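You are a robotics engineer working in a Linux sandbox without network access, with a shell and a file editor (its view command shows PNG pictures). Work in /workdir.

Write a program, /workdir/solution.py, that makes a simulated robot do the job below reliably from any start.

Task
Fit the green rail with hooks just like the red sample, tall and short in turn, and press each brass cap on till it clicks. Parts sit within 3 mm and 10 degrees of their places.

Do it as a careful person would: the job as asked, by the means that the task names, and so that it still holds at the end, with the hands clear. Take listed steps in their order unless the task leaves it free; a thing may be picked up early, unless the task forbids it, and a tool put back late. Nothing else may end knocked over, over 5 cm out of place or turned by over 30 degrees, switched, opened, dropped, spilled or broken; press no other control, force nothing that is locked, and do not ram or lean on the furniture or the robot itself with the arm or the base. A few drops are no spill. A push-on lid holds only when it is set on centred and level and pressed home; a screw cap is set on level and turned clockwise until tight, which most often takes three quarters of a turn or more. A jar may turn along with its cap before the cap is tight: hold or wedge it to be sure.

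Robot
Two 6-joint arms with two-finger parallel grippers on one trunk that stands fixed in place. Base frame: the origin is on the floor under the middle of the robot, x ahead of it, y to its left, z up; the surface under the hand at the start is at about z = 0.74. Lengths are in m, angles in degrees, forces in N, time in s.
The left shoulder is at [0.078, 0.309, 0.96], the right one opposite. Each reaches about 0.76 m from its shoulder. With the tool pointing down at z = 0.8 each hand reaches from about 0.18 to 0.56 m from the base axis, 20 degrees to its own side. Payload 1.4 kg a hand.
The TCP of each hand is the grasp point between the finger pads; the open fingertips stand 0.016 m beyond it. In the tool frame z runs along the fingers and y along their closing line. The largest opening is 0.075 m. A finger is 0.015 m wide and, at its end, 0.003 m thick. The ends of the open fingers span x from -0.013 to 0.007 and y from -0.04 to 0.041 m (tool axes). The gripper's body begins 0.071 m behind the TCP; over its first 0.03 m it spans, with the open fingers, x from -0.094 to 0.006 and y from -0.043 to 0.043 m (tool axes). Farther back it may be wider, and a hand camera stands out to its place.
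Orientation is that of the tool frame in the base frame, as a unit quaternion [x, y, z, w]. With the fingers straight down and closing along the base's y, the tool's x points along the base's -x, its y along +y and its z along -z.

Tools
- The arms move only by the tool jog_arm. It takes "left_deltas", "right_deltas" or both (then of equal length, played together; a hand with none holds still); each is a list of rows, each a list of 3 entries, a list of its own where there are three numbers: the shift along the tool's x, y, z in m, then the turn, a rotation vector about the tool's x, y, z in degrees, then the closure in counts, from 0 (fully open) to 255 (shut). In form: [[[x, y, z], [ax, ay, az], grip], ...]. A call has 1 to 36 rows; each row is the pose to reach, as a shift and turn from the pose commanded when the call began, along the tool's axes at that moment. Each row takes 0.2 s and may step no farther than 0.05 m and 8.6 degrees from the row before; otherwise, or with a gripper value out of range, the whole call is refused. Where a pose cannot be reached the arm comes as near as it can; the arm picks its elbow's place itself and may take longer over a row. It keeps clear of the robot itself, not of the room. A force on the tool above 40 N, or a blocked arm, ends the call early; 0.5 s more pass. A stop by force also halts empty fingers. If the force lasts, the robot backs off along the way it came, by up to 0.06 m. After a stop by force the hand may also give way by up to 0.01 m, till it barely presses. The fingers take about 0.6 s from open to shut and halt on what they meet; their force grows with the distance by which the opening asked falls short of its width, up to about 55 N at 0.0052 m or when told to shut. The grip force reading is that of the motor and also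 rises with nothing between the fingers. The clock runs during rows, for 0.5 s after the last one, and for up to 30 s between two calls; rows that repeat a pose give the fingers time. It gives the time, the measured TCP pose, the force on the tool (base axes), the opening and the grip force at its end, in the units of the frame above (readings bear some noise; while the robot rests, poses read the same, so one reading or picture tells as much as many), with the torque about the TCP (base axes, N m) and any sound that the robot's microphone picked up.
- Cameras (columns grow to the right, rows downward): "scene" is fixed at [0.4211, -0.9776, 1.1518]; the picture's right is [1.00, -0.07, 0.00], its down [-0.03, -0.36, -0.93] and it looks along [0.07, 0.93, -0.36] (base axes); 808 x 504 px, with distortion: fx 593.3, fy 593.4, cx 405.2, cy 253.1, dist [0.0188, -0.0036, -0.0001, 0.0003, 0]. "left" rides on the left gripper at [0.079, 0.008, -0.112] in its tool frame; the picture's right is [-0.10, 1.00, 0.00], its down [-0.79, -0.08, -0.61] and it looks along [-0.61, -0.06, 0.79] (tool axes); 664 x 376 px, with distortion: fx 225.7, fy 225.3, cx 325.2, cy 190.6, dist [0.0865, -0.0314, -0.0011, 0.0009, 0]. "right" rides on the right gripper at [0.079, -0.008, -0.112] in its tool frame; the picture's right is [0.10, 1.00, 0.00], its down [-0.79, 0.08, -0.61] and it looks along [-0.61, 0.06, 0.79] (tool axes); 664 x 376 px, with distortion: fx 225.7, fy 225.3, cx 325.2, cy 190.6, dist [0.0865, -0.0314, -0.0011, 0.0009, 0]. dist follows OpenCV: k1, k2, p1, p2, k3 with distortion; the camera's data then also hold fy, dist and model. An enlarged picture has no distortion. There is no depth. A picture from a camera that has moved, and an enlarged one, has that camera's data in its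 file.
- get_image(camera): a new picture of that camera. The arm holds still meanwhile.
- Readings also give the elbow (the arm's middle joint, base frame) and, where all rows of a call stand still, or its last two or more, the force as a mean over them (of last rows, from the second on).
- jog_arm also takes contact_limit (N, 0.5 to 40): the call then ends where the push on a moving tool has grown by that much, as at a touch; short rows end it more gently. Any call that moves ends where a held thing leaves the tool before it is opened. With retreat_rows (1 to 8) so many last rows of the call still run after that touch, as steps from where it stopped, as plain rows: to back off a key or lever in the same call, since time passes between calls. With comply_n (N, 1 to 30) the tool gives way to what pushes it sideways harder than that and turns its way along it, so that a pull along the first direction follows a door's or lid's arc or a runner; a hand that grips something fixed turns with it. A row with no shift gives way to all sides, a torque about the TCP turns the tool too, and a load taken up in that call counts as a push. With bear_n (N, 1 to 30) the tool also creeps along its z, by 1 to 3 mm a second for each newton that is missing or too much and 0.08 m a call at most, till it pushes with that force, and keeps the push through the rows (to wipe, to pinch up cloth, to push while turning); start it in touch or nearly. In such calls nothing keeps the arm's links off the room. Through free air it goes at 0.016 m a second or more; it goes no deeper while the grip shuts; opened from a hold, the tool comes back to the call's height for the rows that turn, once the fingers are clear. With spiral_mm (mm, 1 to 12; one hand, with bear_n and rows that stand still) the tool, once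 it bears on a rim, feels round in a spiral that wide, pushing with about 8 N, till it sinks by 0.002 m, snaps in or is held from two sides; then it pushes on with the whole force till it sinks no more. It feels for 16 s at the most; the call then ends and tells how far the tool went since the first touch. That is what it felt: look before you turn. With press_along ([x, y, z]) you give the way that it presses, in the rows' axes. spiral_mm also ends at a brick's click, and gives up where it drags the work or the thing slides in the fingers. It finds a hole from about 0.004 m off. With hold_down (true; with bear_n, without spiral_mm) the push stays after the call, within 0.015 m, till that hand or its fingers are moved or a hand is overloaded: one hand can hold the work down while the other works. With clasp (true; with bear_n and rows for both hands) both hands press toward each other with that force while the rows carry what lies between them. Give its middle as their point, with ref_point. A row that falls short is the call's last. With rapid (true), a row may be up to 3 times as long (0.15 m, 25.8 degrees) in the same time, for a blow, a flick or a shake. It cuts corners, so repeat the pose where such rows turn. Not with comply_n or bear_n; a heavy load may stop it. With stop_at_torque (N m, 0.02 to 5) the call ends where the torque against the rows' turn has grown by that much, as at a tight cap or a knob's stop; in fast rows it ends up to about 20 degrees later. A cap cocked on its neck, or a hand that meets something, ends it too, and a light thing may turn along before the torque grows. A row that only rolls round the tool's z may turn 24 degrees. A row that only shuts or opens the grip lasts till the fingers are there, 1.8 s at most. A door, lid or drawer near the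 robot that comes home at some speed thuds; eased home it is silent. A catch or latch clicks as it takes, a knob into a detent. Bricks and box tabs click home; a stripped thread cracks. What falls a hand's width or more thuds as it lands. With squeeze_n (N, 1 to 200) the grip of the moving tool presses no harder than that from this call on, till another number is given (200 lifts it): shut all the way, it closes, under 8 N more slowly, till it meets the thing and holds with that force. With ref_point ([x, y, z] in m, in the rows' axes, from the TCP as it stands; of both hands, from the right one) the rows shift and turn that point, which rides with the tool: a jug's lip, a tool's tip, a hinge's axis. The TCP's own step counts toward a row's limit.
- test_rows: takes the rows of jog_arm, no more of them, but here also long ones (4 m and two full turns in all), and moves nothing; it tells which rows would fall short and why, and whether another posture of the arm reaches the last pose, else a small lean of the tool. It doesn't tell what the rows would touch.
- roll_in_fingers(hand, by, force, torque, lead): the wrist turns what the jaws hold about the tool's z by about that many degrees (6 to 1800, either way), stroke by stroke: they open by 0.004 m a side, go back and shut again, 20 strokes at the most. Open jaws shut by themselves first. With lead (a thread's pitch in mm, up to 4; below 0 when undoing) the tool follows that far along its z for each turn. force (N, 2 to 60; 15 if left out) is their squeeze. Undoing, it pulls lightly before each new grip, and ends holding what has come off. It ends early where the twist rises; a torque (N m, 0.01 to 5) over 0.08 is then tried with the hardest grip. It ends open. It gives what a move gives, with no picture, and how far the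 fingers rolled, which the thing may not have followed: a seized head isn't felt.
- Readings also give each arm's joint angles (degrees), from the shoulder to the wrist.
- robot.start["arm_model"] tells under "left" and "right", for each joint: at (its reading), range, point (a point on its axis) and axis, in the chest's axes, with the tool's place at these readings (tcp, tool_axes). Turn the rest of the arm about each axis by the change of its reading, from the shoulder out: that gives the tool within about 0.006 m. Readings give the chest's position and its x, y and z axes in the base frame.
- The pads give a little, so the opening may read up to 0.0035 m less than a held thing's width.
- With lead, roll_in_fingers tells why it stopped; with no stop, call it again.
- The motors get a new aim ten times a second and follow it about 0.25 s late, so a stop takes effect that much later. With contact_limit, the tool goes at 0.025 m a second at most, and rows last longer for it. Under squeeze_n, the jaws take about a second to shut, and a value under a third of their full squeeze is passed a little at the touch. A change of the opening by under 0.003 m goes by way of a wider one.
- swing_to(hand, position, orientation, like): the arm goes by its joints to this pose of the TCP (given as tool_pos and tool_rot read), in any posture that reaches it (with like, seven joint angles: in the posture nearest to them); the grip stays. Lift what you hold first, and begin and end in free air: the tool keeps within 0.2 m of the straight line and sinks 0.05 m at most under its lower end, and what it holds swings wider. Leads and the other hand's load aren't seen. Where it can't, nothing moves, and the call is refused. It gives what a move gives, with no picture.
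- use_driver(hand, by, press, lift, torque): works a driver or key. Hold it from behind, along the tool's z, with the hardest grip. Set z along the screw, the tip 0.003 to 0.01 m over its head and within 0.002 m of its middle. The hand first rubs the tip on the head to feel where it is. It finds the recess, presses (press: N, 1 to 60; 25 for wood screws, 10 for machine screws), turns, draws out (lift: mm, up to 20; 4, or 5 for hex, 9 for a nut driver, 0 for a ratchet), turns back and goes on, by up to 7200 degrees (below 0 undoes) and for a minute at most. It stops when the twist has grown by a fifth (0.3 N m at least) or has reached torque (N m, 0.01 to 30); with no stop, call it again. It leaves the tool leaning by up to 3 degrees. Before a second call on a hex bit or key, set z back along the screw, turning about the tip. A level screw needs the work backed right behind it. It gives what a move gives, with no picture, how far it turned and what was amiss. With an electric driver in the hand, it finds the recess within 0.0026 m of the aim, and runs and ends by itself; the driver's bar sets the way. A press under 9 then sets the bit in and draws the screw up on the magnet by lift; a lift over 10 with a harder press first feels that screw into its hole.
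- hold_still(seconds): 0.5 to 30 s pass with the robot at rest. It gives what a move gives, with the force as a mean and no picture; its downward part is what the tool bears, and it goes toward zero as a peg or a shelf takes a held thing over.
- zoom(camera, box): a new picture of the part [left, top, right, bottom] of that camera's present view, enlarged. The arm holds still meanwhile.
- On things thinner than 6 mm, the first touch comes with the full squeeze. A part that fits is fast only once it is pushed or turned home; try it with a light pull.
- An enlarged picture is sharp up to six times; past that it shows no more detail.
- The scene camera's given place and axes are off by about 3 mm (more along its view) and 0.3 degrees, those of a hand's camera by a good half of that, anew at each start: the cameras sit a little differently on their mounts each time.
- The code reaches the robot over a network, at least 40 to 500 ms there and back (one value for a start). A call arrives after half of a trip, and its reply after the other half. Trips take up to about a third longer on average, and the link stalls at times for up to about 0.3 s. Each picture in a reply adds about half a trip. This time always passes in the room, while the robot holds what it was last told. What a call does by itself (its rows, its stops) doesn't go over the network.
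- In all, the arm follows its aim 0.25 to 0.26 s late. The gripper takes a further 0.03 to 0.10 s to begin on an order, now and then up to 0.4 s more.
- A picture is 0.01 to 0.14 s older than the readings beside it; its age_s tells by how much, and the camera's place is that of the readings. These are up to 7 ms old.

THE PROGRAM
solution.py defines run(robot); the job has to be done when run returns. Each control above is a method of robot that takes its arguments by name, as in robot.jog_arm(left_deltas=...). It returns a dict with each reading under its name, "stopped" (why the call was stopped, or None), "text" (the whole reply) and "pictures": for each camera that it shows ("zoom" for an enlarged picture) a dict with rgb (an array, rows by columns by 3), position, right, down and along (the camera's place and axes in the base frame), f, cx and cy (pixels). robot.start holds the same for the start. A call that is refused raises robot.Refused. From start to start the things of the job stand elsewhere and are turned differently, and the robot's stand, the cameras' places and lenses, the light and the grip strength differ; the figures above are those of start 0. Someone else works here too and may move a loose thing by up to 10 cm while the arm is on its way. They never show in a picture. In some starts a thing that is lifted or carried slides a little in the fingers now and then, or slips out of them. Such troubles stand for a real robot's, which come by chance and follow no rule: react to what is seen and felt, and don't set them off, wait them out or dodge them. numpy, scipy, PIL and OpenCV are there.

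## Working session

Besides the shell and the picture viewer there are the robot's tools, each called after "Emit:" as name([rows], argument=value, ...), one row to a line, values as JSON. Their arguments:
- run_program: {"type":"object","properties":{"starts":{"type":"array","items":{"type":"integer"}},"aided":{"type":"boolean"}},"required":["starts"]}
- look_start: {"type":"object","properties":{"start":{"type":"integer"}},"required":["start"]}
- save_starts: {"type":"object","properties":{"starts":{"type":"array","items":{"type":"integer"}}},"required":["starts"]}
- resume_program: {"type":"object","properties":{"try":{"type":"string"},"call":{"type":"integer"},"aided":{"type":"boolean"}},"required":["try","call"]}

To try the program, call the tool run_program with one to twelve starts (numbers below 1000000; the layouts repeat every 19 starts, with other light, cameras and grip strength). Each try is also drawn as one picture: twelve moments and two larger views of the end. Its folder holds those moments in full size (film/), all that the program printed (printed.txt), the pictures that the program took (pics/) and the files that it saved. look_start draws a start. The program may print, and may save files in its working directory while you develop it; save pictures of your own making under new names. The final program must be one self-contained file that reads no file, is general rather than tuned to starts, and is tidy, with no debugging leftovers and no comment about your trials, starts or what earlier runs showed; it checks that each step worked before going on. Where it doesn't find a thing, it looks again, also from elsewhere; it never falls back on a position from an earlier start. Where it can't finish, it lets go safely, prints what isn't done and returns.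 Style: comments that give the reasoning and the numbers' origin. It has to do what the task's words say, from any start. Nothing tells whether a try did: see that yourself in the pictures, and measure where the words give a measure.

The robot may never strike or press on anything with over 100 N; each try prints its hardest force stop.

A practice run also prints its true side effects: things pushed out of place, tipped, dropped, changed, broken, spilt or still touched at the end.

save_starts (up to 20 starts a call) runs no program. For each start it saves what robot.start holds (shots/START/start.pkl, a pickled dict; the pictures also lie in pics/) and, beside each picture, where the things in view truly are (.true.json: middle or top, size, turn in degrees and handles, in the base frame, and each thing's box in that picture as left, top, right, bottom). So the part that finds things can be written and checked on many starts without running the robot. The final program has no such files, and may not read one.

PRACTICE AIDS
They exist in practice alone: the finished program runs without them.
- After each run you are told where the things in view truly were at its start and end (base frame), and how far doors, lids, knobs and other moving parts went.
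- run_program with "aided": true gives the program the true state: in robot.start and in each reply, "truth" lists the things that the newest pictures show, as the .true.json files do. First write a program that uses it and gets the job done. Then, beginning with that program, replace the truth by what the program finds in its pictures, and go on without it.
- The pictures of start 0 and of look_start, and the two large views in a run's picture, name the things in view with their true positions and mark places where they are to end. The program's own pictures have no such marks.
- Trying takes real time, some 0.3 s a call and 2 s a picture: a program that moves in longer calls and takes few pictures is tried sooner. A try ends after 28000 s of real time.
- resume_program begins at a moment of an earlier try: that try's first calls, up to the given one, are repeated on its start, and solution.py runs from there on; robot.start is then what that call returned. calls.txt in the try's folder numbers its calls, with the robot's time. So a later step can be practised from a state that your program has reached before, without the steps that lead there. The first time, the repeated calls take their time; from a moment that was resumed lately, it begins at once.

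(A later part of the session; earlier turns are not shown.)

```bash
cd /workdir; python3 -c "
import json,pickle
for s in range(19):
    d=pickle.load(open(f'shots/{s}/start.pkl','rb'))
    print('---',s,d['pictures']['scene']['position'],d['pictures']['scene']['f'],d['pictures']['right']['f'],d['left_tool_pos'],d['right_tool_pos'],d['chest position'])
    t=json.load(open(f'shots/{s}/pics/000_scene.true.json'))
    t=t if isinstance(t,list) else t['things']
    for o in t: print('   ',{k:v for k,v in o.items() if k!='box'})
"
```

```text
--- 0 [ 0.4211 -0.9776  1.1518] 593.3 225.7 [0.2778, 0.4372, 0.9862] [0.3237, -0.2262, 0.9883] [0.0, 0.0002, 0.9599]
    {'name': 'tall wire hook', 'centre': [0.348, -0.156, 0.765], 'size': [0.014, 0.039, 0.051], 'yaw': 30.0, 'tilt': 0, 'foot_top_z': [0.74, 0.791]}
    {'name': 'short wire hook', 'centre': [0.594, -0.3, 0.766], 'size': [0.014, 0.039, 0.029], 'yaw': 76.0, 'tilt': 0, 'foot_top_z': [0.752, 0.781]}
    {'name': 'tall wire hook', 'centre': [0.511, -0.355, 0.777], 'size': [0.014, 0.039, 0.051], 'yaw': -32.0, 'tilt': 0, 'foot_top_z': [0.752, 0.803]}
    {'name': 'short wire hook', 'centre': [0.617, -0.124, 0.766], 'size': [0.014, 0.039, 0.029], 'yaw': -176.0, 'tilt': 0, 'foot_top_z': [0.752, 0.781]}
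    {'name': 'tall wire hook', 'centre': [0.522, 0.206, 0.777], 'size': [0.014, 0.039, 0.051], 'yaw': -43.0, 'tilt': 0, 'foot_top_z': [0.752, 0.803]}
    {'name': 'brass dome cap', 'centre': [0.372, -0.026, 0.747], 'size': [0.022, 0.022, 0.014], 'yaw': -95.0, 'tilt': 0, 'foot_top_z': [0.74, 0.754]}
    {'name': 'brass dome cap', 'centre': [0.455, 0.208, 0.759], 'size': [0.022, 0.022, 0.014], 'yaw': -177.0, 'tilt': 0, 'foot_top_z': [0.752, 0.766]}
    {'name': 'brass dome cap', 'centre': [0.625, 0.141, 0.759], 'size': [0.022, 0.022, 0.014], 'yaw': -8.0, 'tilt': 0, 'foot_top_z': [0.752, 0.766]}
    {'name': 'brass dome cap', 'centre': [0.509, -0.051, 0.759], 'size': [0.022, 0.022, 0.014], 'yaw': -120.0, 'tilt': 0, 'foot_top_z': [0.752, 0.766]}
    {'name': 'brass dome cap', 'centre': [0.519, -0.497, 0.759], 'size': [0.022, 0.022, 0.014], 'yaw': 110.0, 'tilt': 0, 'foot_top_z': [0.752, 0.766]}
    {'name': 'green rail', 'centre': [0.453, -0.15, 0.763], 'size': [0.4, 0.056, 0.021], 'yaw': -90.0, 'tilt': 0, 'foot_top_z': [0.752, 0.773]}
    {'name': 'hook rail job board', 'centre': [0.671, -0.15, 0.786], 'size': [0.88, 0.54, 0.092], 'yaw': -90.0, 'tilt': 0, 'foot_top_z': [0.74, 0.832]}
--- 1 [0.1313 0.7594 1.2445] 670.2 225.7 [0.3056, 0.1345, 0.9703] [0.2641, -0.4547, 1.0054] [-0.0, -0.0, 0.9599]
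    {'name': 'tall wire hook', 'centre': [0.633, 0.075, 0.777], 'size': [0.014, 0.039, 0.051], 'yaw': 15.0, 'tilt': 0, 'foot_top_z': [0.752, 0.803]}
    {'name': 'short wire hook', 'centre': [0.377, -0.144, 0.754], 'size': [0.014, 0.039, 0.029], 'yaw': 48.0, 'tilt': 0, 'foot_top_z': [0.74, 0.769]}
    {'name': 'tall wire hook', 'centre': [0.368, -0.204, 0.765], 'size': [0.014, 0.039, 0.051], 'yaw': 58.0, 'tilt': 0, 'foot_top_z': [0.74, 0.791]}
    {'name': 'short wire hook', 'centre': [0.56, 0.098, 0.766], 'size': [0.014, 0.039, 0.029], 'yaw': 135.0, 'tilt': 0, 'foot_top_z': [0.752, 0.781]}
    {'name': 'tall wire hook', 'centre': [0.465, 0.351, 0.777], 'size': [0.014, 0.039, 0.051], 'yaw': 6.0, 'tilt': 0, 'foot_top_z': [0.752, 0.803]}
    {'name': 'brass dome cap', 'centre': [0.58, -0.103, 0.759], 'size': [0.022, 0.022, 0.014], 'yaw': 150.0, 'tilt': 0, 'foot_top_z': [0.752, 0.766]}
    {'name': 'brass dome cap', 'centre': [0.407, 0.299, 0.759], 'size': [0.022, 0.022, 0.014], 'yaw': 86.0, 'tilt': 0, 'foot_top_z': [0.752, 0.766]}
    {'name': 'brass dome cap', 'centre': [0.527, 0.018, 0.759], 'size': [0.022, 0.022, 0.014], 'yaw': 106.0, 'tilt': 0, 'foot_top_z': [0.752, 0.766]}
    {'name': 'brass dome cap', 'centre': [0.59, -0.355, 0.759], 'size': [0.022, 0.022, 0.014], 'yaw': -170.0, 'tilt': 0, 'foot_top_z': [0.752, 0.766]}
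    {'name': 'brass dome cap', 'centre': [0.372, -0.301, 0.747], 'size': [0.022, 0.022, 0.014], 'yaw': 155.0, 'tilt': 0, 'foot_top_z': [0.74, 0.754]}
    {'name': 'green rail', 'centre': [0.453, -0.05, 0.763], 'size': [0.4, 0.056, 0.021], 'yaw': -90.0, 'tilt': 0, 'foot_top_z': [0.752, 0.773]}
--- 2 [0.134  0.7372 1.244 ] 647.8 225.7 [0.2704, 0.0429, 0.9882] [0.2141, -0.5102, 1.0084] [0.0001, 0.0001, 0.96]
    {'name': 'tall wire hook', 'centre': [0.427, -0.162, 0.765], 'size': [0.014, 0.039, 0.051], 'yaw': -71.0, 'tilt': 0, 'foot_top_z': [0.74, 0.791]}
    {'name': 'short wire hook', 'centre': [0.499, -0.419, 0.766], 'size': [0.014, 0.039, 0.029], 'yaw': -12.0, 'tilt': 0, 'foot_top_z': [0.752, 0.781]}
    {'name': 'tall wire hook', 'centre': [0.466, -0.356, 0.777], 'size': [0.014, 0.039, 0.051], 'yaw': 165.0, 'tilt': 0, 'foot_top_z': [0.752, 0.803]}
    {'name': 'short wire hook', 'centre': [0.689, 0.144, 0.766], 'size': [0.014, 0.039, 0.029], 'yaw': -143.0, 'tilt': 0, 'foot_top_z': [0.752, 0.781]}
    {'name': 'tall wire hook', 'centre': [0.569, 0.3, 0.777], 'size': [0.014, 0.039, 0.051], 'yaw': -112.0, 'tilt': 0, 'foot_top_z': [0.752, 0.803]}
    {'name': 'brass dome cap', 'centre': [0.673, -0.197, 0.759], 'size': [0.022, 0.022, 0.014], 'yaw': -104.0, 'tilt': 0, 'foot_top_z': [0.752, 0.766]}
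    {'name': 'brass dome cap', 'centre': [0.692, -0.24, 0.759], 'size': [0.022, 0.022, 0.014], 'yaw': -89.0, 'tilt': 0, 'foot_top_z': [0.752, 0.766]}
    {'name': 'brass dome cap', 'centre': [0.426, -0.043, 0.747], 'size': [0.022, 0.022, 0.014], 'yaw': 114.0, 'tilt': 0, 'foot_top_z': [0.74, 0.754]}
    {'name': 'brass dome cap', 'centre': [0.62, -0.303, 0.759], 'size': [0.022, 0.022, 0.014], 'yaw': -1.0, 'tilt': 0, 'foot_top_z': [0.752, 0.766]}
    {'name': 'brass dome cap', 'centre': [0.548, -0.423, 0.759], 'size': [0.022, 0.022, 0.014], 'yaw': -76.0, 'tilt': 0, 'foot_top_z': [0.752, 0.766]}
    {'name': 'green rail', 'centre': [0.503, -0.1, 0.763], 'size': [0.4, 0.056, 0.021], 'yaw': -90.0, 'tilt': 0, 'foot_top_z': [0.752, 0.773]}
--- 3 [ 0.104  -0.7581  1.2339] 646.0 225.7 [0.2881, 0.4188, 0.9678] [0.3199, -0.2323, 1.0085] [-0.0001, -0.0001, 0.96]
    {'name': 'tall wire hook', 'centre': [0.538, -0.004, 0.777], 'size': [0.014, 0.039, 0.051], 'yaw': -4.0, 'tilt': 0, 'foot_top_z': [0.752, 0.803]}
    {'name': 'short wire hook', 'centre': [0.427, -0.386, 0.766], 'size': [0.014, 0.039, 0.029], 'yaw': -56.0, 'tilt': 0, 'foot_top_z': [0.752, 0.781]}
    {'name': 'tall wire hook', 'centre': [0.593, -0.369, 0.777], 'size': [0.014, 0.039, 0.051], 'yaw': -84.0, 'tilt': 0, 'foot_top_z': [0.752, 0.803]}
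    {'name': 'short wire hook', 'centre': [0.616, 0.127, 0.766], 'size': [0.014, 0.039, 0.029], 'yaw': -14.0, 'tilt': 0, 'foot_top_z': [0.752, 0.781]}
    {'name': 'tall wire hook', 'centre': [0.6, 0.026, 0.777], 'size': [0.014, 0.039, 0.051], 'yaw': -2.0, 'tilt': 0, 'foot_top_z': [0.752, 0.803]}
    {'name': 'brass dome cap', 'centre': [0.354, 0.12, 0.747], 'size': [0.022, 0.022, 0.014], 'yaw': -23.0, 'tilt': 0, 'foot_top_z': [0.74, 0.754]}
    {'name': 'brass dome cap', 'centre': [0.374, 0.119, 0.749], 'size': [0.022, 0.022, 0.014], 'yaw': 112.0, 'tilt': 143, 'foot_top_z': [0.735, 0.762]}
    {'name': 'brass dome cap', 'centre': [0.516, 0.117, 0.759], 'size': [0.022, 0.022, 0.014], 'yaw': -48.0, 'tilt': 0, 'foot_top_z': [0.752, 0.766]}
    {'name': 'brass dome cap', 'centre': [0.377, -0.242, 0.747], 'size': [0.022, 0.022, 0.014], 'yaw': 120.0, 'tilt': 0, 'foot_top_z': [0.74, 0.754]}
    {'name': 'brass dome cap', 'centre': [0.469, -0.331, 0.759], 'size': [0.022, 0.022, 0.014], 'yaw': 170.0, 'tilt': 0, 'foot_top_z': [0.752, 0.766]}
    {'name': 'green rail', 'centre': [0.453, -0.1, 0.763], 'size': [0.4, 0.056, 0.021], 'yaw': -90.0, 'tilt': 0, 'foot_top_z': [0.752, 0.773]}
--- 4 [ 0.0503 -0.8215  1.1088] 661.5 225.7 [0.3181, 0.1074, 0.988] [0.3122, -0.1186, 0.9882] [-0.0001, 0.0001, 0.96]
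    {'name': 'tall wire hook', 'centre': [0.522, 0.336, 0.777], 'size': [0.014, 0.039, 0.051], 'yaw': -54.0, 'tilt': 0, 'foot_top_z': [0.752, 0.803]}
    {'name': 'short wire hook', 'centre': [0.42, -0.372, 0.766], 'size': [0.014, 0.039, 0.029], 'yaw': 117.0, 'tilt': 0, 'foot_top_z': [0.752, 0.781]}
    {'name': 'tall wire hook', 'centre': [0.378, -0.327, 0.765], 'size': [0.014, 0.039, 0.051], 'yaw': -120.0, 'tilt': 0, 'foot_top_z': [0.74, 0.791]}
    {'name': 'short wire hook', 'centre': [0.601, 0.064, 0.766], 'size': [0.014, 0.039, 0.029], 'yaw': -117.0, 'tilt': 0, 'foot_top_z': [0.752, 0.781]}
    {'name': 'tall wire hook', 'centre': [0.434, 0.292, 0.777], 'size': [0.014, 0.039, 0.051], 'yaw': 46.0, 'tilt': 0, 'foot_top_z': [0.752, 0.803]}
    {'name': 'brass dome cap', 'centre': [0.39, -0.187, 0.752], 'size': [0.022, 0.022, 0.014], 'yaw': -168.0, 'tilt': 41, 'foot_top_z': [0.738, 0.766]}
    {'name': 'brass dome cap', 'centre': [0.563, -0.233, 0.759], 'size': [0.022, 0.022, 0.014], 'yaw': 157.0, 'tilt': 0, 'foot_top_z': [0.752, 0.766]}
    {'name': 'brass dome cap', 'centre': [0.498, -0.288, 0.759], 'size': [0.022, 0.022, 0.014], 'yaw': 178.0, 'tilt': 0, 'foot_top_z': [0.752, 0.766]}
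    {'name': 'brass dome cap', 'centre': [0.635, -0.143, 0.759], 'size': [0.022, 0.022, 0.014], 'yaw': 163.0, 'tilt': 0, 'foot_top_z': [0.752, 0.766]}
    {'name': 'brass dome cap', 'centre': [0.599, 0.016, 0.759], 'size': [0.022, 0.022, 0.014], 'yaw': 49.0, 'tilt': 0, 'foot_top_z': [0.752, 0.766]}
    {'name': 'green rail', 'centre': [0.453, -0.05, 0.763], 'size': [0.4, 0.056, 0.021], 'yaw': -90.0, 'tilt': 0, 'foot_top_z': [0.752, 0.773]}
    {'name': 'hook rail job board', 'centre': [0.671, -0.05, 0.786], 'size': [0.88, 0.54, 0.092], 'yaw': -90.0, 'tilt': 0, 'foot_top_z': [0.74, 0.832]}
--- 5 [ 0.3941 -0.9004  1.2833] 670.2 225.7 [0.3118, 0.1183, 0.9885] [0.2578, -0.4612, 1.0079] [-0.0, -0.0, 0.96]
    {'name': 'tall wire hook', 'centre': [0.624, 0.051, 0.777], 'size': [0.014, 0.039, 0.051], 'yaw': 80.0, 'tilt': 0, 'foot_top_z': [0.752, 0.803]}
    {'name': 'short wire hook', 'centre': [0.465, -0.345, 0.766], 'size': [0.014, 0.039, 0.029], 'yaw': -132.0, 'tilt': 0, 'foot_top_z': [0.752, 0.781]}
    {'name': 'tall wire hook', 'centre': [0.536, -0.29, 0.777], 'size': [0.014, 0.039, 0.051], 'yaw': -48.0, 'tilt': 0, 'foot_top_z': [0.752, 0.803]}
    {'name': 'short wire hook', 'centre': [0.635, -0.03, 0.766], 'size': [0.014, 0.039, 0.029], 'yaw': 89.0, 'tilt': 0, 'foot_top_z': [0.752, 0.781]}
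    {'name': 'tall wire hook', 'centre': [0.504, 0.284, 0.777], 'size': [0.014, 0.039, 0.051], 'yaw': 104.0, 'tilt': 0, 'foot_top_z': [0.752, 0.803]}
    {'name': 'brass dome cap', 'centre': [0.375, 0.154, 0.747], 'size': [0.022, 0.022, 0.014], 'yaw': 86.0, 'tilt': 180, 'foot_top_z': [0.74, 0.754]}
    {'name': 'brass dome cap', 'centre': [0.371, -0.087, 0.747], 'size': [0.022, 0.022, 0.014], 'yaw': -20.0, 'tilt': 0, 'foot_top_z': [0.74, 0.754]}
    {'name': 'brass dome cap', 'centre': [0.639, -0.226, 0.759], 'size': [0.022, 0.022, 0.014], 'yaw': 3.0, 'tilt': 0, 'foot_top_z': [0.752, 0.766]}
    {'name': 'brass dome cap', 'centre': [0.541, 0.08, 0.759], 'size': [0.022, 0.022, 0.014], 'yaw': -161.0, 'tilt': 0, 'foot_top_z': [0.752, 0.766]}
    {'name': 'brass dome cap', 'centre': [0.595, -0.304, 0.759], 'size': [0.022, 0.022, 0.014], 'yaw': -166.0, 'tilt': 0, 'foot_top_z': [0.752, 0.766]}
    {'name': 'green rail', 'centre': [0.453, -0.05, 0.763], 'size': [0.4, 0.056, 0.021], 'yaw': -90.0, 'tilt': 0, 'foot_top_z': [0.752, 0.773]}
--- 6 [0.3598 0.8466 1.0767] 670.2 225.7 [0.3212, 0.0948, 0.9701] [0.2893, -0.1657, 1.0016] [0.0, -0.0002, 0.9601]
    {'name': 'tall wire hook', 'centre': [0.599, 0.133, 0.777], 'size': [0.014, 0.039, 0.051], 'yaw': 163.0, 'tilt': 0, 'foot_top_z': [0.752, 0.803]}
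    {'name': 'short wire hook', 'centre': [0.575, -0.148, 0.766], 'size': [0.014, 0.039, 0.029], 'yaw': 103.0, 'tilt': 0, 'foot_top_z': [0.752, 0.781]}
    {'name': 'tall wire hook', 'centre': [0.464, -0.239, 0.777], 'size': [0.014, 0.039, 0.051], 'yaw': 28.0, 'tilt': 0, 'foot_top_z': [0.752, 0.803]}
    {'name': 'short wire hook', 'centre': [0.483, 0.287, 0.766], 'size': [0.014, 0.039, 0.029], 'yaw': -74.0, 'tilt': 0, 'foot_top_z': [0.752, 0.781]}
    {'name': 'tall wire hook', 'centre': [0.536, 0.097, 0.777], 'size': [0.014, 0.039, 0.051], 'yaw': -21.0, 'tilt': 0, 'foot_top_z': [0.752, 0.803]}
    {'name': 'brass dome cap', 'centre': [0.638, 0.065, 0.759], 'size': [0.022, 0.022, 0.014], 'yaw': 132.0, 'tilt': 0, 'foot_top_z': [0.752, 0.766]}
    {'name': 'brass dome cap', 'centre': [0.367, -0.034, 0.747], 'size': [0.022, 0.022, 0.014], 'yaw': 97.0, 'tilt': 0, 'foot_top_z': [0.74, 0.754]}
    {'name': 'brass dome cap', 'centre': [0.608, 0.228, 0.759], 'size': [0.022, 0.022, 0.014], 'yaw': 174.0, 'tilt': 0, 'foot_top_z': [0.752, 0.766]}
    {'name': 'brass dome cap', 'centre': [0.505, -0.309, 0.759], 'size': [0.022, 0.022, 0.014], 'yaw': -69.0, 'tilt': 0, 'foot_top_z': [0.752, 0.766]}
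    {'name': 'brass dome cap', 'centre': [0.588, 0.015, 0.759], 'size': [0.022, 0.022, 0.014], 'yaw': 125.0, 'tilt': 0, 'foot_top_z': [0.752, 0.766]}
    {'name': 'green rail', 'centre': [0.453, 0.0, 0.763], 'size': [0.4, 0.056, 0.021], 'yaw': -90.0, 'tilt': 0, 'foot_top_z': [0.752, 0.773]}
    {'name': 'hook rail job board', 'centre': [0.671, 0.0, 0.786], 'size': [0.88, 0.54, 0.092], 'yaw': -90.0, 'tilt': 0, 'foot_top_z': [0.74, 0.832]}
--- 7 [ 0.1803 -0.2194  1.8191] 670.2 225.7 [0.264, 0.4578, 0.9683] [0.2578, -0.467, 0.9694] [-0.0001, 0.0, 0.9599]
    {'name': 'tall wire hook', 'centre': [0.573, 0.103, 0.777], 'size': [0.014, 0.039, 0.051], 'yaw': -99.0, 'tilt': 0, 'foot_top_z': [0.752, 0.803]}
    {'name': 'short wire hook', 'centre': [0.503, -0.263, 0.766], 'size': [0.014, 0.039, 0.029], 'yaw': 161.0, 'tilt': 0, 'foot_top_z': [0.752, 0.781]}
    {'name': 'tall wire hook', 'centre': [0.498, -0.177, 0.777], 'size': [0.014, 0.039, 0.051], 'yaw': 103.0, 'tilt': 0, 'foot_top_z': [0.752, 0.803]}
    {'name': 'short wire hook', 'centre': [0.43, 0.364, 0.766], 'size': [0.014, 0.039, 0.029], 'yaw': 115.0, 'tilt': 0, 'foot_top_z': [0.752, 0.781]}
    {'name': 'tall wire hook', 'centre': [0.514, 0.216, 0.777], 'size': [0.014, 0.039, 0.051], 'yaw': -55.0, 'tilt': 0, 'foot_top_z': [0.752, 0.803]}
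    {'name': 'brass dome cap', 'centre': [0.615, 0.156, 0.759], 'size': [0.022, 0.022, 0.014], 'yaw': 149.0, 'tilt': 0, 'foot_top_z': [0.752, 0.766]}
    {'name': 'brass dome cap', 'centre': [0.385, 0.029, 0.747], 'size': [0.022, 0.022, 0.014], 'yaw': -139.0, 'tilt': 0, 'foot_top_z': [0.74, 0.754]}
    {'name': 'brass dome cap', 'centre': [0.583, 0.262, 0.759], 'size': [0.022, 0.022, 0.014], 'yaw': -80.0, 'tilt': 0, 'foot_top_z': [0.752, 0.766]}
    {'name': 'brass dome cap', 'centre': [0.588, -0.277, 0.759], 'size': [0.022, 0.022, 0.014], 'yaw': 115.0, 'tilt': 0, 'foot_top_z': [0.752, 0.766]}
    {'name': 'brass dome cap', 'centre': [0.618, -0.015, 0.759], 'size': [0.022, 0.022, 0.014], 'yaw': 63.0, 'tilt': 0, 'foot_top_z': [0.752, 0.766]}
--- 8 [ 0.3244 -0.9145  1.1871] 634.5 225.7 [0.3712, 0.1998, 0.9702] [0.3199, -0.0983, 0.9702] [0.0, -0.0001, 0.9601]
    {'name': 'tall wire hook', 'centre': [0.494, 0.293, 0.777], 'size': [0.014, 0.039, 0.051], 'yaw': -177.0, 'tilt': 0, 'foot_top_z': [0.752, 0.803]}
    {'name': 'short wire hook', 'centre': [0.541, -0.373, 0.766], 'size': [0.014, 0.039, 0.029], 'yaw': 35.0, 'tilt': 0, 'foot_top_z': [0.752, 0.781]}
    {'name': 'tall wire hook', 'centre': [0.358, -0.332, 0.765], 'size': [0.014, 0.039, 0.051], 'yaw': 42.0, 'tilt': 0, 'foot_top_z': [0.74, 0.791]}
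    {'name': 'short wire hook', 'centre': [0.638, -0.055, 0.766], 'size': [0.014, 0.039, 0.029], 'yaw': -10.0, 'tilt': 0, 'foot_top_z': [0.752, 0.781]}
< truncated lines 104-137 >
... 0.6696  1.1982] 670.2 225.7 [0.2957, 0.1542, 1.0301] [0.2788, -0.4354, 0.9866] [-0.0001, -0.0001, 0.9599]
    {'name': 'tall wire hook', 'centre': [0.504, 0.334, 0.777], 'size': [0.014, 0.039, 0.051], 'yaw': -79.0, 'tilt': 0, 'foot_top_z': [0.752, 0.803]}
    {'name': 'short wire hook', 'centre': [0.639, -0.325, 0.766], 'size': [0.014, 0.039, 0.029], 'yaw': 104.0, 'tilt': 0, 'foot_top_z': [0.752, 0.781]}
    {'name': 'tall wire hook', 'centre': [0.475, -0.299, 0.777], 'size': [0.014, 0.039, 0.051], 'yaw': -100.0, 'tilt': 0, 'foot_top_z': [0.752, 0.803]}
    {'name': 'short wire hook', 'centre': [0.427, 0.27, 0.754], 'size': [0.014, 0.039, 0.029], 'yaw': 34.0, 'tilt': 0, 'foot_top_z': [0.74, 0.769]}
    {'name': 'tall wire hook', 'centre': [0.515, 0.386, 0.777], 'size': [0.014, 0.039, 0.051], 'yaw': 45.0, 'tilt': 0, 'foot_top_z': [0.752, 0.803]}
    {'name': 'brass dome cap', 'centre': [0.647, 0.337, 0.759], 'size': [0.022, 0.022, 0.014], 'yaw': -145.0, 'tilt': 0, 'foot_top_z': [0.752, 0.766]}
    {'name': 'brass dome cap', 'centre': [0.573, 0.143, 0.759], 'size': [0.022, 0.022, 0.014], 'yaw': 28.0, 'tilt': 0, 'foot_top_z': [0.752, 0.766]}
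    {'name': 'brass dome cap', 'centre': [0.584, -0.239, 0.759], 'size': [0.022, 0.022, 0.014], 'yaw': -118.0, 'tilt': 0, 'foot_top_z': [0.752, 0.766]}
    {'name': 'brass dome cap', 'centre': [0.415, -0.183, 0.747], 'size': [0.022, 0.022, 0.014], 'yaw': -108.0, 'tilt': 0, 'foot_top_z': [0.74, 0.754]}
    {'name': 'brass dome cap', 'centre': [0.416, -0.007, 0.747], 'size': [0.022, 0.022, 0.014], 'yaw': 35.0, 'tilt': 0, 'foot_top_z': [0.74, 0.754]}
    {'name': 'green rail', 'centre': [0.503, 0.0, 0.763], 'size': [0.4, 0.056, 0.021], 'yaw': -90.0, 'tilt': 0, 'foot_top_z': [0.752, 0.773]}
--- 12 [ 0.3747 -0.8372  1.2567] 591.9 225.7 [0.3091, 0.1238, 0.9886] [0.3057, -0.134, 0.9884] [-0.0001, 0.0001, 0.9599]
    {'name': 'tall wire hook', 'centre': [0.554, 0.342, 0.777], 'size': [0.014, 0.039, 0.051], 'yaw': 45.0, 'tilt': 0, 'foot_top_z': [0.752, 0.803]}
    {'name': 'short wire hook', 'centre': [0.413, -0.294, 0.766], 'size': [0.014, 0.039, 0.029], 'yaw': -138.0, 'tilt': 0, 'foot_top_z': [0.752, 0.781]}
    {'name': 'tall wire hook', 'centre': [0.364, -0.175, 0.765], 'size': [0.014, 0.039, 0.051], 'yaw': 84.0, 'tilt': 0, 'foot_top_z': [0.74, 0.791]}
    {'name': 'short wire hook', 'centre': [0.527, 0.3, 0.766], 'size': [0.014, 0.039, 0.029], 'yaw': 89.0, 'tilt': 0, 'foot_top_z': [0.752, 0.781]}
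    {'name': 'tall wire hook', 'centre': [0.349, 0.22, 0.76], 'size': [0.014, 0.039, 0.051], 'yaw': -111.0, 'tilt': 90, 'foot_top_z': [0.74, 0.779]}
    {'name': 'brass dome cap', 'centre': [0.641, 0.102, 0.759], 'size': [0.022, 0.022, 0.014], 'yaw': 30.0, 'tilt': 0, 'foot_top_z': [0.752, 0.766]}
    {'name': 'brass dome cap', 'centre': [0.355, -0.243, 0.747], 'size': [0.022, 0.022, 0.014], 'yaw': -7.0, 'tilt': 0, 'foot_top_z': [0.74, 0.754]}
    {'name': 'brass dome cap', 'centre': [0.541, -0.366, 0.759], 'size': [0.022, 0.022, 0.014], 'yaw': -136.0, 'tilt': 0, 'foot_top_z': [0.752, 0.766]}
    {'name': 'brass dome cap', 'centre': [0.638, -0.121, 0.759], 'size': [0.022, 0.022, 0.014], 'yaw': -10.0, 'tilt': 0, 'foot_top_z': [0.752, 0.766]}
    {'name': 'brass dome cap', 'centre': [0.559, 0.011, 0.759], 'size': [0.022, 0.022, 0.014], 'yaw': 50.0, 'tilt': 0, 'foot_top_z': [0.752, 0.766]}
    {'name': 'green rail', 'centre': [0.453, -0.05, 0.763], 'size': [0.4, 0.056, 0.021], 'yaw': -90.0, 'tilt': 0, 'foot_top_z': [0.752, 0.773]}
    {'name': 'hook rail job board', 'centre': [0.671, -0.05, 0.786], 'size': [0.88, 0.54, 0.092], 'yaw': -90.0, 'tilt': 0, 'foot_top_z': [0.74, 0.832]}
--- 13 [ 0.0675 -1.1324  1.189 ] 670.2 225.7 [0.2688, 0.4546, 0.9694] [0.3069, -0.1321, 0.9701] [-0.0001, -0.0001, 0.96]
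    {'name': 'tall wire hook', 'centre': [0.636, 0.097, 0.777], 'size': [0.014, 0.039, 0.051], 'yaw': -124.0, 'tilt': 0, 'foot_top_z': [0.752, 0.803]}
    {'name': 'short wire hook', 'centre': [0.388, -0.144, 0.754], 'size': [0.014, 0.039, 0.029], 'yaw': -2.0, 'tilt': 0, 'foot_top_z': [0.74, 0.769]}
    {'name': 'tall wire hook', 'centre': [0.524, -0.101, 0.777], 'size': [0.014, 0.039, 0.051], 'yaw': -26.0, 'tilt': 0, 'foot_top_z': [0.752, 0.803]}
    {'name': 'short wire hook', 'centre': [0.514, 0.199, 0.766], 'size': [0.014, 0.039, 0.029], 'yaw': 101.0, 'tilt': 0, 'foot_top_z': [0.752, 0.781]}
    {'name': 'tall wire hook', 'centre': [0.458, 0.098, 0.777], 'size': [0.014, 0.039, 0.051], 'yaw': 162.0, 'tilt': 0, 'foot_top_z': [0.752, 0.803]}
    {'name': 'brass dome cap', 'centre': [0.375, 0.014, 0.747], 'size': [0.022, 0.022, 0.014], 'yaw': -170.0, 'tilt': 0, 'foot_top_z': [0.74, 0.754]}
    {'name': 'brass dome cap', 'centre': [0.455, 0.232, 0.759], 'size': [0.022, 0.022, 0.014], 'yaw': -129.0, 'tilt': 0, 'foot_top_z': [0.752, 0.766]}
    {'name': 'brass dome cap', 'centre': [0.377, 0.162, 0.747], 'size': [0.022, 0.022, 0.014], 'yaw': 14.0, 'tilt': 180, 'foot_top_z': [0.74, 0.754]}
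    {'name': 'brass dome cap', 'centre': [0.371, -0.305, 0.747], 'size': [0.022, 0.022, 0.014], 'yaw': -49.0, 'tilt': 180, 'foot_top_z': [0.74, 0.754]}
    {'name': 'brass dome cap', 'centre': [0.554, -0.215, 0.759], 'size': [0.022, 0.022, 0.014], 'yaw': -129.0, 'tilt': 0, 'foot_top_z': [0.752, 0.766]}
    {'name': 'green rail', 'centre': [0.453, -0.15, 0.763], 'size': [0.4, 0.056, 0.021], 'yaw': -90.0, 'tilt': 0, 'foot_top_z': [0.752, 0.773]}
    {'name': 'hook rail job board', 'centre': [0.671, -0.15, 0.786], 'size': [0.88, 0.54, 0.092], 'yaw': -90.0, 'tilt': 0, 'foot_top_z': [0.74, 0.832]}
--- 14 [0.3511 0.9197 1.3099] 652.2 225.7 [0.2424, 0.4811, 0.9878] [0.26, -0.0857, 1.0291] [-0.0001, -0.0, 0.9599]
    {'name': 'tall wire hook', 'centre': [0.455, 0.416, 0.777], 'size': [0.014, 0.039, 0.051], 'yaw': 159.0, 'tilt': 0, 'foot_top_z': [0.752, 0.803]}
    {'name': 'short wire hook', 'centre': [0.605, -0.186, 0.766], 'size': [0.014, 0.039, 0.029], 'yaw': 155.0, 'tilt': 0, 'foot_top_z': [0.752, 0.781]}
    {'name': 'tall wire hook', 'centre': [0.356, -0.228, 0.747], 'size': [0.014, 0.039, 0.051], 'yaw': -150.0, 'tilt': 90, 'foot_top_z': [0.74, 0.754]}
    {'name': 'short wire hook', 'centre': [0.538, 0.409, 0.766], 'size': [0.014, 0.039, 0.029], 'yaw': 39.0, 'tilt': 0, 'foot_top_z': [0.752, 0.781]}
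    {'name': 'tall wire hook', 'centre': [0.552, 0.097, 0.777], 'size': [0.014, 0.039, 0.051], 'yaw': -98.0, 'tilt': 0, 'foot_top_z': [0.752, 0.803]}
    {'name': 'brass dome cap', 'centre': [0.625, -0.044, 0.759], 'size': [0.022, 0.022, 0.014], 'yaw': 93.0, 'tilt': 0, 'foot_top_z': [0.752, 0.766]}
    {'name': 'brass dome cap', 'centre': [0.61, 0.217, 0.759], 'size': [0.022, 0.022, 0.014], 'yaw': 144.0, 'tilt': 0, 'foot_top_z': [0.752, 0.766]}
    {'name': 'brass dome cap', 'centre': [0.387, 0.127, 0.747], 'size': [0.022, 0.022, 0.014], 'yaw': -29.0, 'tilt': 0, 'foot_top_z': [0.74, 0.754]}
    {'name': 'brass dome cap', 'centre': [0.457, -0.286, 0.759], 'size': [0.022, 0.022, 0.014], 'yaw': 66.0, 'tilt': 0, 'foot_top_z': [0.752, 0.766]}
    {'name': 'brass dome cap', 'centre': [0.461, -0.229, 0.759], 'size': [0.022, 0.022, 0.014], 'yaw': 87.0, 'tilt': 0, 'foot_top_z': [0.752, 0.766]}
    {'name': 'green rail', 'centre': [0.453, 0.05, 0.763], 'size': [0.4, 0.056, 0.021], 'yaw': -90.0, 'tilt': 0, 'foot_top_z': [0.752, 0.773]}
--- 15 [ 0.1271 -0.7531  1.1115] 670.2 225.7 [0.2758, 0.4391, 0.9673] [0.3471, -0.1911, 0.9699] [0.0002, 0.0, 0.9599]
    {'name': 'tall wire hook', 'centre': [0.546, 0.09, 0.777], 'size': [0.014, 0.039, 0.051], 'yaw': -150.0, 'tilt': 0, 'foot_top_z': [0.752, 0.803]}
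    {'name': 'short wire hook', 'centre': [0.441, -0.286, 0.766], 'size': [0.014, 0.039, 0.029], 'yaw': -4.0, 'tilt': 0, 'foot_top_z': [0.752, 0.781]}
    {'name': 'tall wire hook', 'centre': [0.618, -0.283, 0.777], 'size': [0.014, 0.039, 0.051], 'yaw': 14.0, 'tilt': 0, 'foot_top_z': [0.752, 0.803]}
    {'name': 'short wire hook', 'centre': [0.474, 0.269, 0.766], 'size': [0.014, 0.039, 0.029], 'yaw': 58.0, 'tilt': 0, 'foot_top_z': [0.752, 0.781]}
    {'name': 'tall wire hook', 'centre': [0.59, 0.247, 0.777], 'size': [0.014, 0.039, 0.051], 'yaw': 151.0, 'tilt': 0, 'foot_top_z': [0.752, 0.803]}
    {'name': 'brass dome cap', 'centre': [0.588, -0.179, 0.759], 'size': [0.022, 0.022, 0.014], 'yaw': 116.0, 'tilt': 0, 'foot_top_z': [0.752, 0.766]}
    {'name': 'brass dome cap', 'centre': [0.39, -0.019, 0.752], 'size': [0.022, 0.022, 0.014], 'yaw': -29.0, 'tilt': 40, 'foot_top_z': [0.737, 0.767]}
    {'name': 'brass dome cap', 'centre': [0.61, 0.022, 0.759], 'size': [0.022, 0.022, 0.014], 'yaw': -19.0, 'tilt': 0, 'foot_top_z': [0.752, 0.766]}
    {'name': 'brass dome cap', 'centre': [0.374, -0.298, 0.747], 'size': [0.022, 0.022, 0.014], 'yaw': 102.0, 'tilt': 180, 'foot_top_z': [0.74, 0.754]}
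    {'name': 'brass dome cap', 'centre': [0.363, 0.08, 0.747], 'size': [0.022, 0.022, 0.014], 'yaw': -165.0, 'tilt': 0, 'foot_top_z': [0.74, 0.754]}
    {'name': 'green rail', 'centre': [0.453, -0.05, 0.763], 'size': [0.4, 0.056, 0.021], 'yaw': -90.0, 'tilt': 0, 'foot_top_z': [0.752, 0.773]}
    {'name': 'hook rail job board', 'centre': [0.671, -0.05, 0.786], 'size': [0.88, 0.54, 0.092], 'yaw': -90.0, 'tilt': 0, 'foot_top_z': [0.74, 0.832]}
--- 16 [ 0.4236 -0.8481  1.1721] 622.5 225.7 [0.2559, 0.4682, 0.9693] [0.298, -0.1496, 0.9705] [-0.0001, 0.0002, 0.9601]
    {'name': 'tall wire hook', 'centre': [0.523, 0.158, 0.777], 'size': [0.014, 0.039, 0.051], 'yaw': 174.0, 'tilt': 0, 'foot_top_z': [0.752, 0.803]}
    {'name': 'short wire hook', 'centre': [0.486, -0.353, 0.766], 'size': [0.014, 0.039, 0.029], 'yaw': 130.0, 'tilt': 0, 'foot_top_z': [0.752, 0.781]}
    {'name': 'tall wire hook', 'centre': [0.541, -0.04, 0.777], 'size': [0.014, 0.039, 0.051], 'yaw': 34.0, 'tilt': 0, 'foot_top_z': [0.752, 0.803]}
    {'name': 'short wire hook', 'centre': [0.628, 0.164, 0.766], 'size': [0.014, 0.039, 0.029], 'yaw': 44.0, 'tilt': 0, 'foot_top_z': [0.752, 0.781]}
    {'name': 'tall wire hook', 'centre': [0.571, 0.083, 0.777], 'size': [0.014, 0.039, 0.051], 'yaw': -16.0, 'tilt': 0, 'foot_top_z': [0.752, 0.803]}
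    {'name': 'brass dome cap', 'centre': [0.459, 0.205, 0.759], 'size': [0.022, 0.022, 0.014], 'yaw': -83.0, 'tilt': 0, 'foot_top_z': [0.752, 0.766]}
    {'name': 'brass dome cap', 'centre': [0.376, 0.242, 0.747], 'size': [0.022, 0.022, 0.014], 'yaw': -85.0, 'tilt': 0, 'foot_top_z': [0.74, 0.754]}
    {'name': 'brass dome cap', 'centre': [0.378, 0.166, 0.747], 'size': [0.022, 0.022, 0.014], 'yaw': -53.0, 'tilt': 0, 'foot_top_z': [0.74, 0.754]}
    {'name': 'brass dome cap', 'centre': [0.372, -0.298, 0.747], 'size': [0.022, 0.022, 0.014], 'yaw': -13.0, 'tilt': 180, 'foot_top_z': [0.74, 0.754]}
    {'name': 'brass dome cap', 'centre': [0.572, -0.193, 0.759], 'size': [0.022, 0.022, 0.014], 'yaw': -57.0, 'tilt': 0, 'foot_top_z': [0.752, 0.766]}
    {'name': 'green rail', 'centre': [0.453, -0.05, 0.763], 'size': [0.4, 0.056, 0.021], 'yaw': -90.0, 'tilt': 0, 'foot_top_z': [0.752, 0.773]}
    {'name': 'hook rail job board', 'centre': [0.671, -0.05, 0.786], 'size': [0.88, 0.54, 0.092], 'yaw': -90.0, 'tilt': 0, 'foot_top_z': [0.74, 0.832]}
--- 17 [ 0.0162 -0.8068  1.0929] 670.2 225.7 [0.2888, 0.4164, 1.0112] [0.3474, -0.2464, 0.9881] [-0.0001, 0.0001, 0.9599]
    {'name': 'tall wire hook', 'centre': [0.537, 0.164, 0.777], 'size': [0.014, 0.039, 0.051], 'yaw': -23.0, 'tilt': 0, 'foot_top_z': [0.752, 0.803]}
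    {'name': 'short wire hook', 'centre': [0.687, -0.125, 0.766], 'size': [0.014, 0.039, 0.029], 'yaw': -7.0, 'tilt': 0, 'foot_top_z': [0.752, 0.781]}
    {'name': 'tall wire hook', 'centre': [0.467, -0.416, 0.777], 'size': [0.014, 0.039, 0.051], 'yaw': -173.0, 'tilt': 0, 'foot_top_z': [0.752, 0.803]}
    {'name': 'short wire hook', 'centre': [0.574, 0.012, 0.766], 'size': [0.014, 0.039, 0.029], 'yaw': 41.0, 'tilt': 0, 'foot_top_z': [0.752, 0.781]}
    {'name': 'tall wire hook', 'centre': [0.493, 0.231, 0.777], 'size': [0.014, 0.039, 0.051], 'yaw': 75.0, 'tilt': 0, 'foot_top_z': [0.752, 0.803]}
    {'name': 'brass dome cap', 'centre': [0.426, 0.01, 0.747], 'size': [0.022, 0.022, 0.014], 'yaw': -139.0, 'tilt': 0, 'foot_top_z': [0.74, 0.754]}
    {'name': 'brass dome cap', 'centre': [0.643, -0.254, 0.759], 'size': [0.022, 0.022, 0.014], 'yaw': 103.0, 'tilt': 0, 'foot_top_z': [0.752, 0.766]}
    {'name': 'brass dome cap', 'centre': [0.647, 0.018, 0.759], 'size': [0.022, 0.022, 0.014], 'yaw': 29.0, 'tilt': 0, 'foot_top_z': [0.752, 0.766]}
    {'name': 'brass dome cap', 'centre': [0.438, -0.229, 0.747], 'size': [0.022, 0.022, 0.014], 'yaw': -9.0, 'tilt': 0, 'foot_top_z': [0.74, 0.754]}
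    {'name': 'brass dome cap', 'centre': [0.576, -0.388, 0.759], 'size': [0.022, 0.022, 0.014], 'yaw': 70.0, 'tilt': 0, 'foot_top_z': [0.752, 0.766]}
    {'name': 'green rail', 'centre': [0.503, -0.15, 0.763], 'size': [0.4, 0.056, 0.021], 'yaw': -90.0, 'tilt': 0, 'foot_top_z': [0.752, 0.773]}
--- 18 [0.1764 0.7612 1.2691] 597.6 225.7 [0.3016, 0.1428, 1.0181] [0.3179, -0.1043, 0.9882] [-0.0001, -0.0, 0.9601]
    {'name': 'tall wire hook', 'centre': [0.357, 0.29, 0.747], 'size': [0.014, 0.039, 0.051], 'yaw': -70.0, 'tilt': 90, 'foot_top_z': [0.74, 0.754]}
    {'name': 'short wire hook', 'centre': [0.394, -0.362, 0.766], 'size': [0.014, 0.039, 0.029], 'yaw': 92.0, 'tilt': 0, 'foot_top_z': [0.752, 0.781]}
    {'name': 'tall wire hook', 'centre': [0.369, -0.32, 0.757], 'size': [0.014, 0.039, 0.051], 'yaw': 177.0, 'tilt': 65, 'foot_top_z': [0.74, 0.775]}
    {'name': 'short wire hook', 'centre': [0.575, 0.31, 0.766], 'size': [0.014, 0.039, 0.029], 'yaw': 38.0, 'tilt': 0, 'foot_top_z': [0.752, 0.781]}
    {'name': 'tall wire hook', 'centre': [0.566, 0.04, 0.777], 'size': [0.014, 0.039, 0.051], 'yaw': -131.0, 'tilt': 0, 'foot_top_z': [0.752, 0.803]}
    {'name': 'brass dome cap', 'centre': [0.566, -0.135, 0.759], 'size': [0.022, 0.022, 0.014], 'yaw': 175.0, 'tilt': 0, 'foot_top_z': [0.752, 0.766]}
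    {'name': 'brass dome cap', 'centre': [0.47, 0.3, 0.759], 'size': [0.022, 0.022, 0.014], 'yaw': 149.0, 'tilt': 0, 'foot_top_z': [0.752, 0.766]}
    {'name': 'brass dome cap', 'centre': [0.516, -0.344, 0.759], 'size': [0.022, 0.022, 0.014], 'yaw': -168.0, 'tilt': 0, 'foot_top_z': [0.752, 0.766]}
    {'name': 'brass dome cap', 'centre': [0.646, -0.154, 0.759], 'size': [0.022, 0.022, 0.014], 'yaw': -177.0, 'tilt': 0, 'foot_top_z': [0.752, 0.766]}
    {'name': 'brass dome cap', 'centre': [0.355, -0.299, 0.747], 'size': [0.022, 0.022, 0.014], 'yaw': -42.0, 'tilt': 0, 'foot_top_z': [0.74, 0.754]}
    {'name': 'green rail', 'centre': [0.453, -0.05, 0.763], 'size': [0.4, 0.056, 0.021], 'yaw': -90.0, 'tilt': 0, 'foot_top_z': [0.752, 0.773]}
    {'name': 'hook rail job board', 'centre': [0.671, -0.05, 0.786], 'size': [0.88, 0.54, 0.092], 'yaw': -90.0, 'tilt': 0, 'foot_top_z': [0.74, 0.832]}
```

```bash
cd /workdir; cat > alltruth.py <<'E'
import json,pickle,sys
def truth(s):
    out={}
    for c in ['scene','left','right']:
        for o in json.load(open(f'shots/{s}/pics/000_{c}.true.json'))['things']:
            out[(o['name'],tuple(o['centre']))]=o
    return list(out.values())
if __name__=='__main__':
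  for s in map(int,sys.argv[1:]):
    t=truth(s)
    d=pickle.load(open(f'shots/{s}/start.pkl','rb'))
    print(s,len(t),'cam',d['pictures']['scene']['position'],'rail',[o['centre'][:2] for o in t if o['name']=='green rail'],[(o['name'][:5],o['centre'],o['tilt'],o['foot_top_z']) for o in t if o['tilt']], set(o['name'] for o in t)-{'tall wire hook','short wire hook','brass dome cap','green rail','hook rail job board'})
E
python3 alltruth.py $(seq 0 18)
python3 -c "
import pickle,cv2,numpy as np
ims=[]
for s in range(0,19):
    d=pickle.load(open(f'shots/{s}/start.pkl','rb'))
    im=d['pictures']['scene']['rgb'][:,:,::-1].copy(); print(im.shape,end=' ')
    im=cv2.resize(im,(606,378),interpolation=cv2.INTER_AREA)
    cv2.putText(im,str(s),(10,30),0,1,(0,255,255),2); ims.append(im)
for k in range(2):
  cv2.imwrite(f'pics/m{k}.png',np.vstack([np.hstack(ims[1+9*k+3*i:4+9*k+3*i]) for i in range(3)]))
"
```

```text
0 12 cam [ 0.4211 -0.9776  1.1518] rail [[0.453, -0.15]] [] set()
1 11 cam [0.1313 0.7594 1.2445] rail [[0.453, -0.05]] [] set()
2 11 cam [0.134  0.7372 1.244 ] rail [[0.503, -0.1]] [] set()
3 11 cam [ 0.104  -0.7581  1.2339] rail [[0.453, -0.1]] [('brass', [0.374, 0.119, 0.749], 143, [0.735, 0.762])] set()
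4 12 cam [ 0.0503 -0.8215  1.1088] rail [[0.453, -0.05]] [('brass', [0.39, -0.187, 0.752], 41, [0.738, 0.766])] set()
5 11 cam [ 0.3941 -0.9004  1.2833] rail [[0.453, -0.05]] [('brass', [0.375, 0.154, 0.747], 180, [0.74, 0.754])] set()
6 12 cam [0.3598 0.8466 1.0767] rail [[0.453, 0.0]] [] set()
7 10 cam [ 0.1803 -0.2194  1.8191] rail [] [] set()
8 12 cam [ 0.3244 -0.9145  1.1871] rail [[0.453, -0.05]] [] set()
9 11 cam [ 0.4226 -0.8736  1.2572] rail [[0.453, -0.05]] [('tall ', [0.345, -0.111, 0.747], 90, [0.74, 0.754])] set()
10 12 cam [ 0.295  -0.8438  1.1335] rail [[0.453, -0.05]] [] set()
11 11 cam [-0.0548  0.6696  1.1982] rail [[0.503, 0.0]] [] set()
12 12 cam [ 0.3747 -0.8372  1.2567] rail [[0.453, -0.05]] [('tall ', [0.349, 0.22, 0.76], 90, [0.74, 0.779])] set()
13 12 cam [ 0.0675 -1.1324  1.189 ] rail [[0.453, -0.15]] [('brass', [0.377, 0.162, 0.747], 180, [0.74, 0.754]), ('brass', [0.371, -0.305, 0.747], 180, [0.74, 0.754])] set()
14 11 cam [0.3511 0.9197 1.3099] rail [[0.453, 0.05]] [('tall ', [0.356, -0.228, 0.747], 90, [0.74, 0.754])] set()
15 12 cam [ 0.1271 -0.7531  1.1115] rail [[0.453, -0.05]] [('brass', [0.39, -0.019, 0.752], 40, [0.737, 0.767]), ('brass', [0.374, -0.298, 0.747], 180, [0.74, 0.754])] set()
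16 12 cam [ 0.4236 -0.8481  1.1721] rail [[0.453, -0.05]] [('brass', [0.372, -0.298, 0.747], 180, [0.74, 0.754])] set()
17 11 cam [ 0.0162 -0.8068  1.0929] rail [[0.503, -0.15]] [] set()
18 12 cam [0.1764 0.7612 1.2691] rail [[0.453, -0.05]] [('tall ', [0.357, 0.29, 0.747], 90, [0.74, 0.754]), ('tall ', [0.369, -0.32, 0.757], 65, [0.74, 0.775])] set()
(504, 808, 3) (504, 808, 3) (504, 808, 3) (504, 808, 3) (504, 808, 3) (504, 808, 3) (504, 808, 3) (504, 808, 3) (504, 808, 3) (504, 808, 3) (504, 808, 3) (504, 808, 3) (504, 808, 3) (504, 808, 3) (504, 808, 3) (504, 808, 3) (504, 808, 3) (504, 808, 3) (504, 808, 3) 
```

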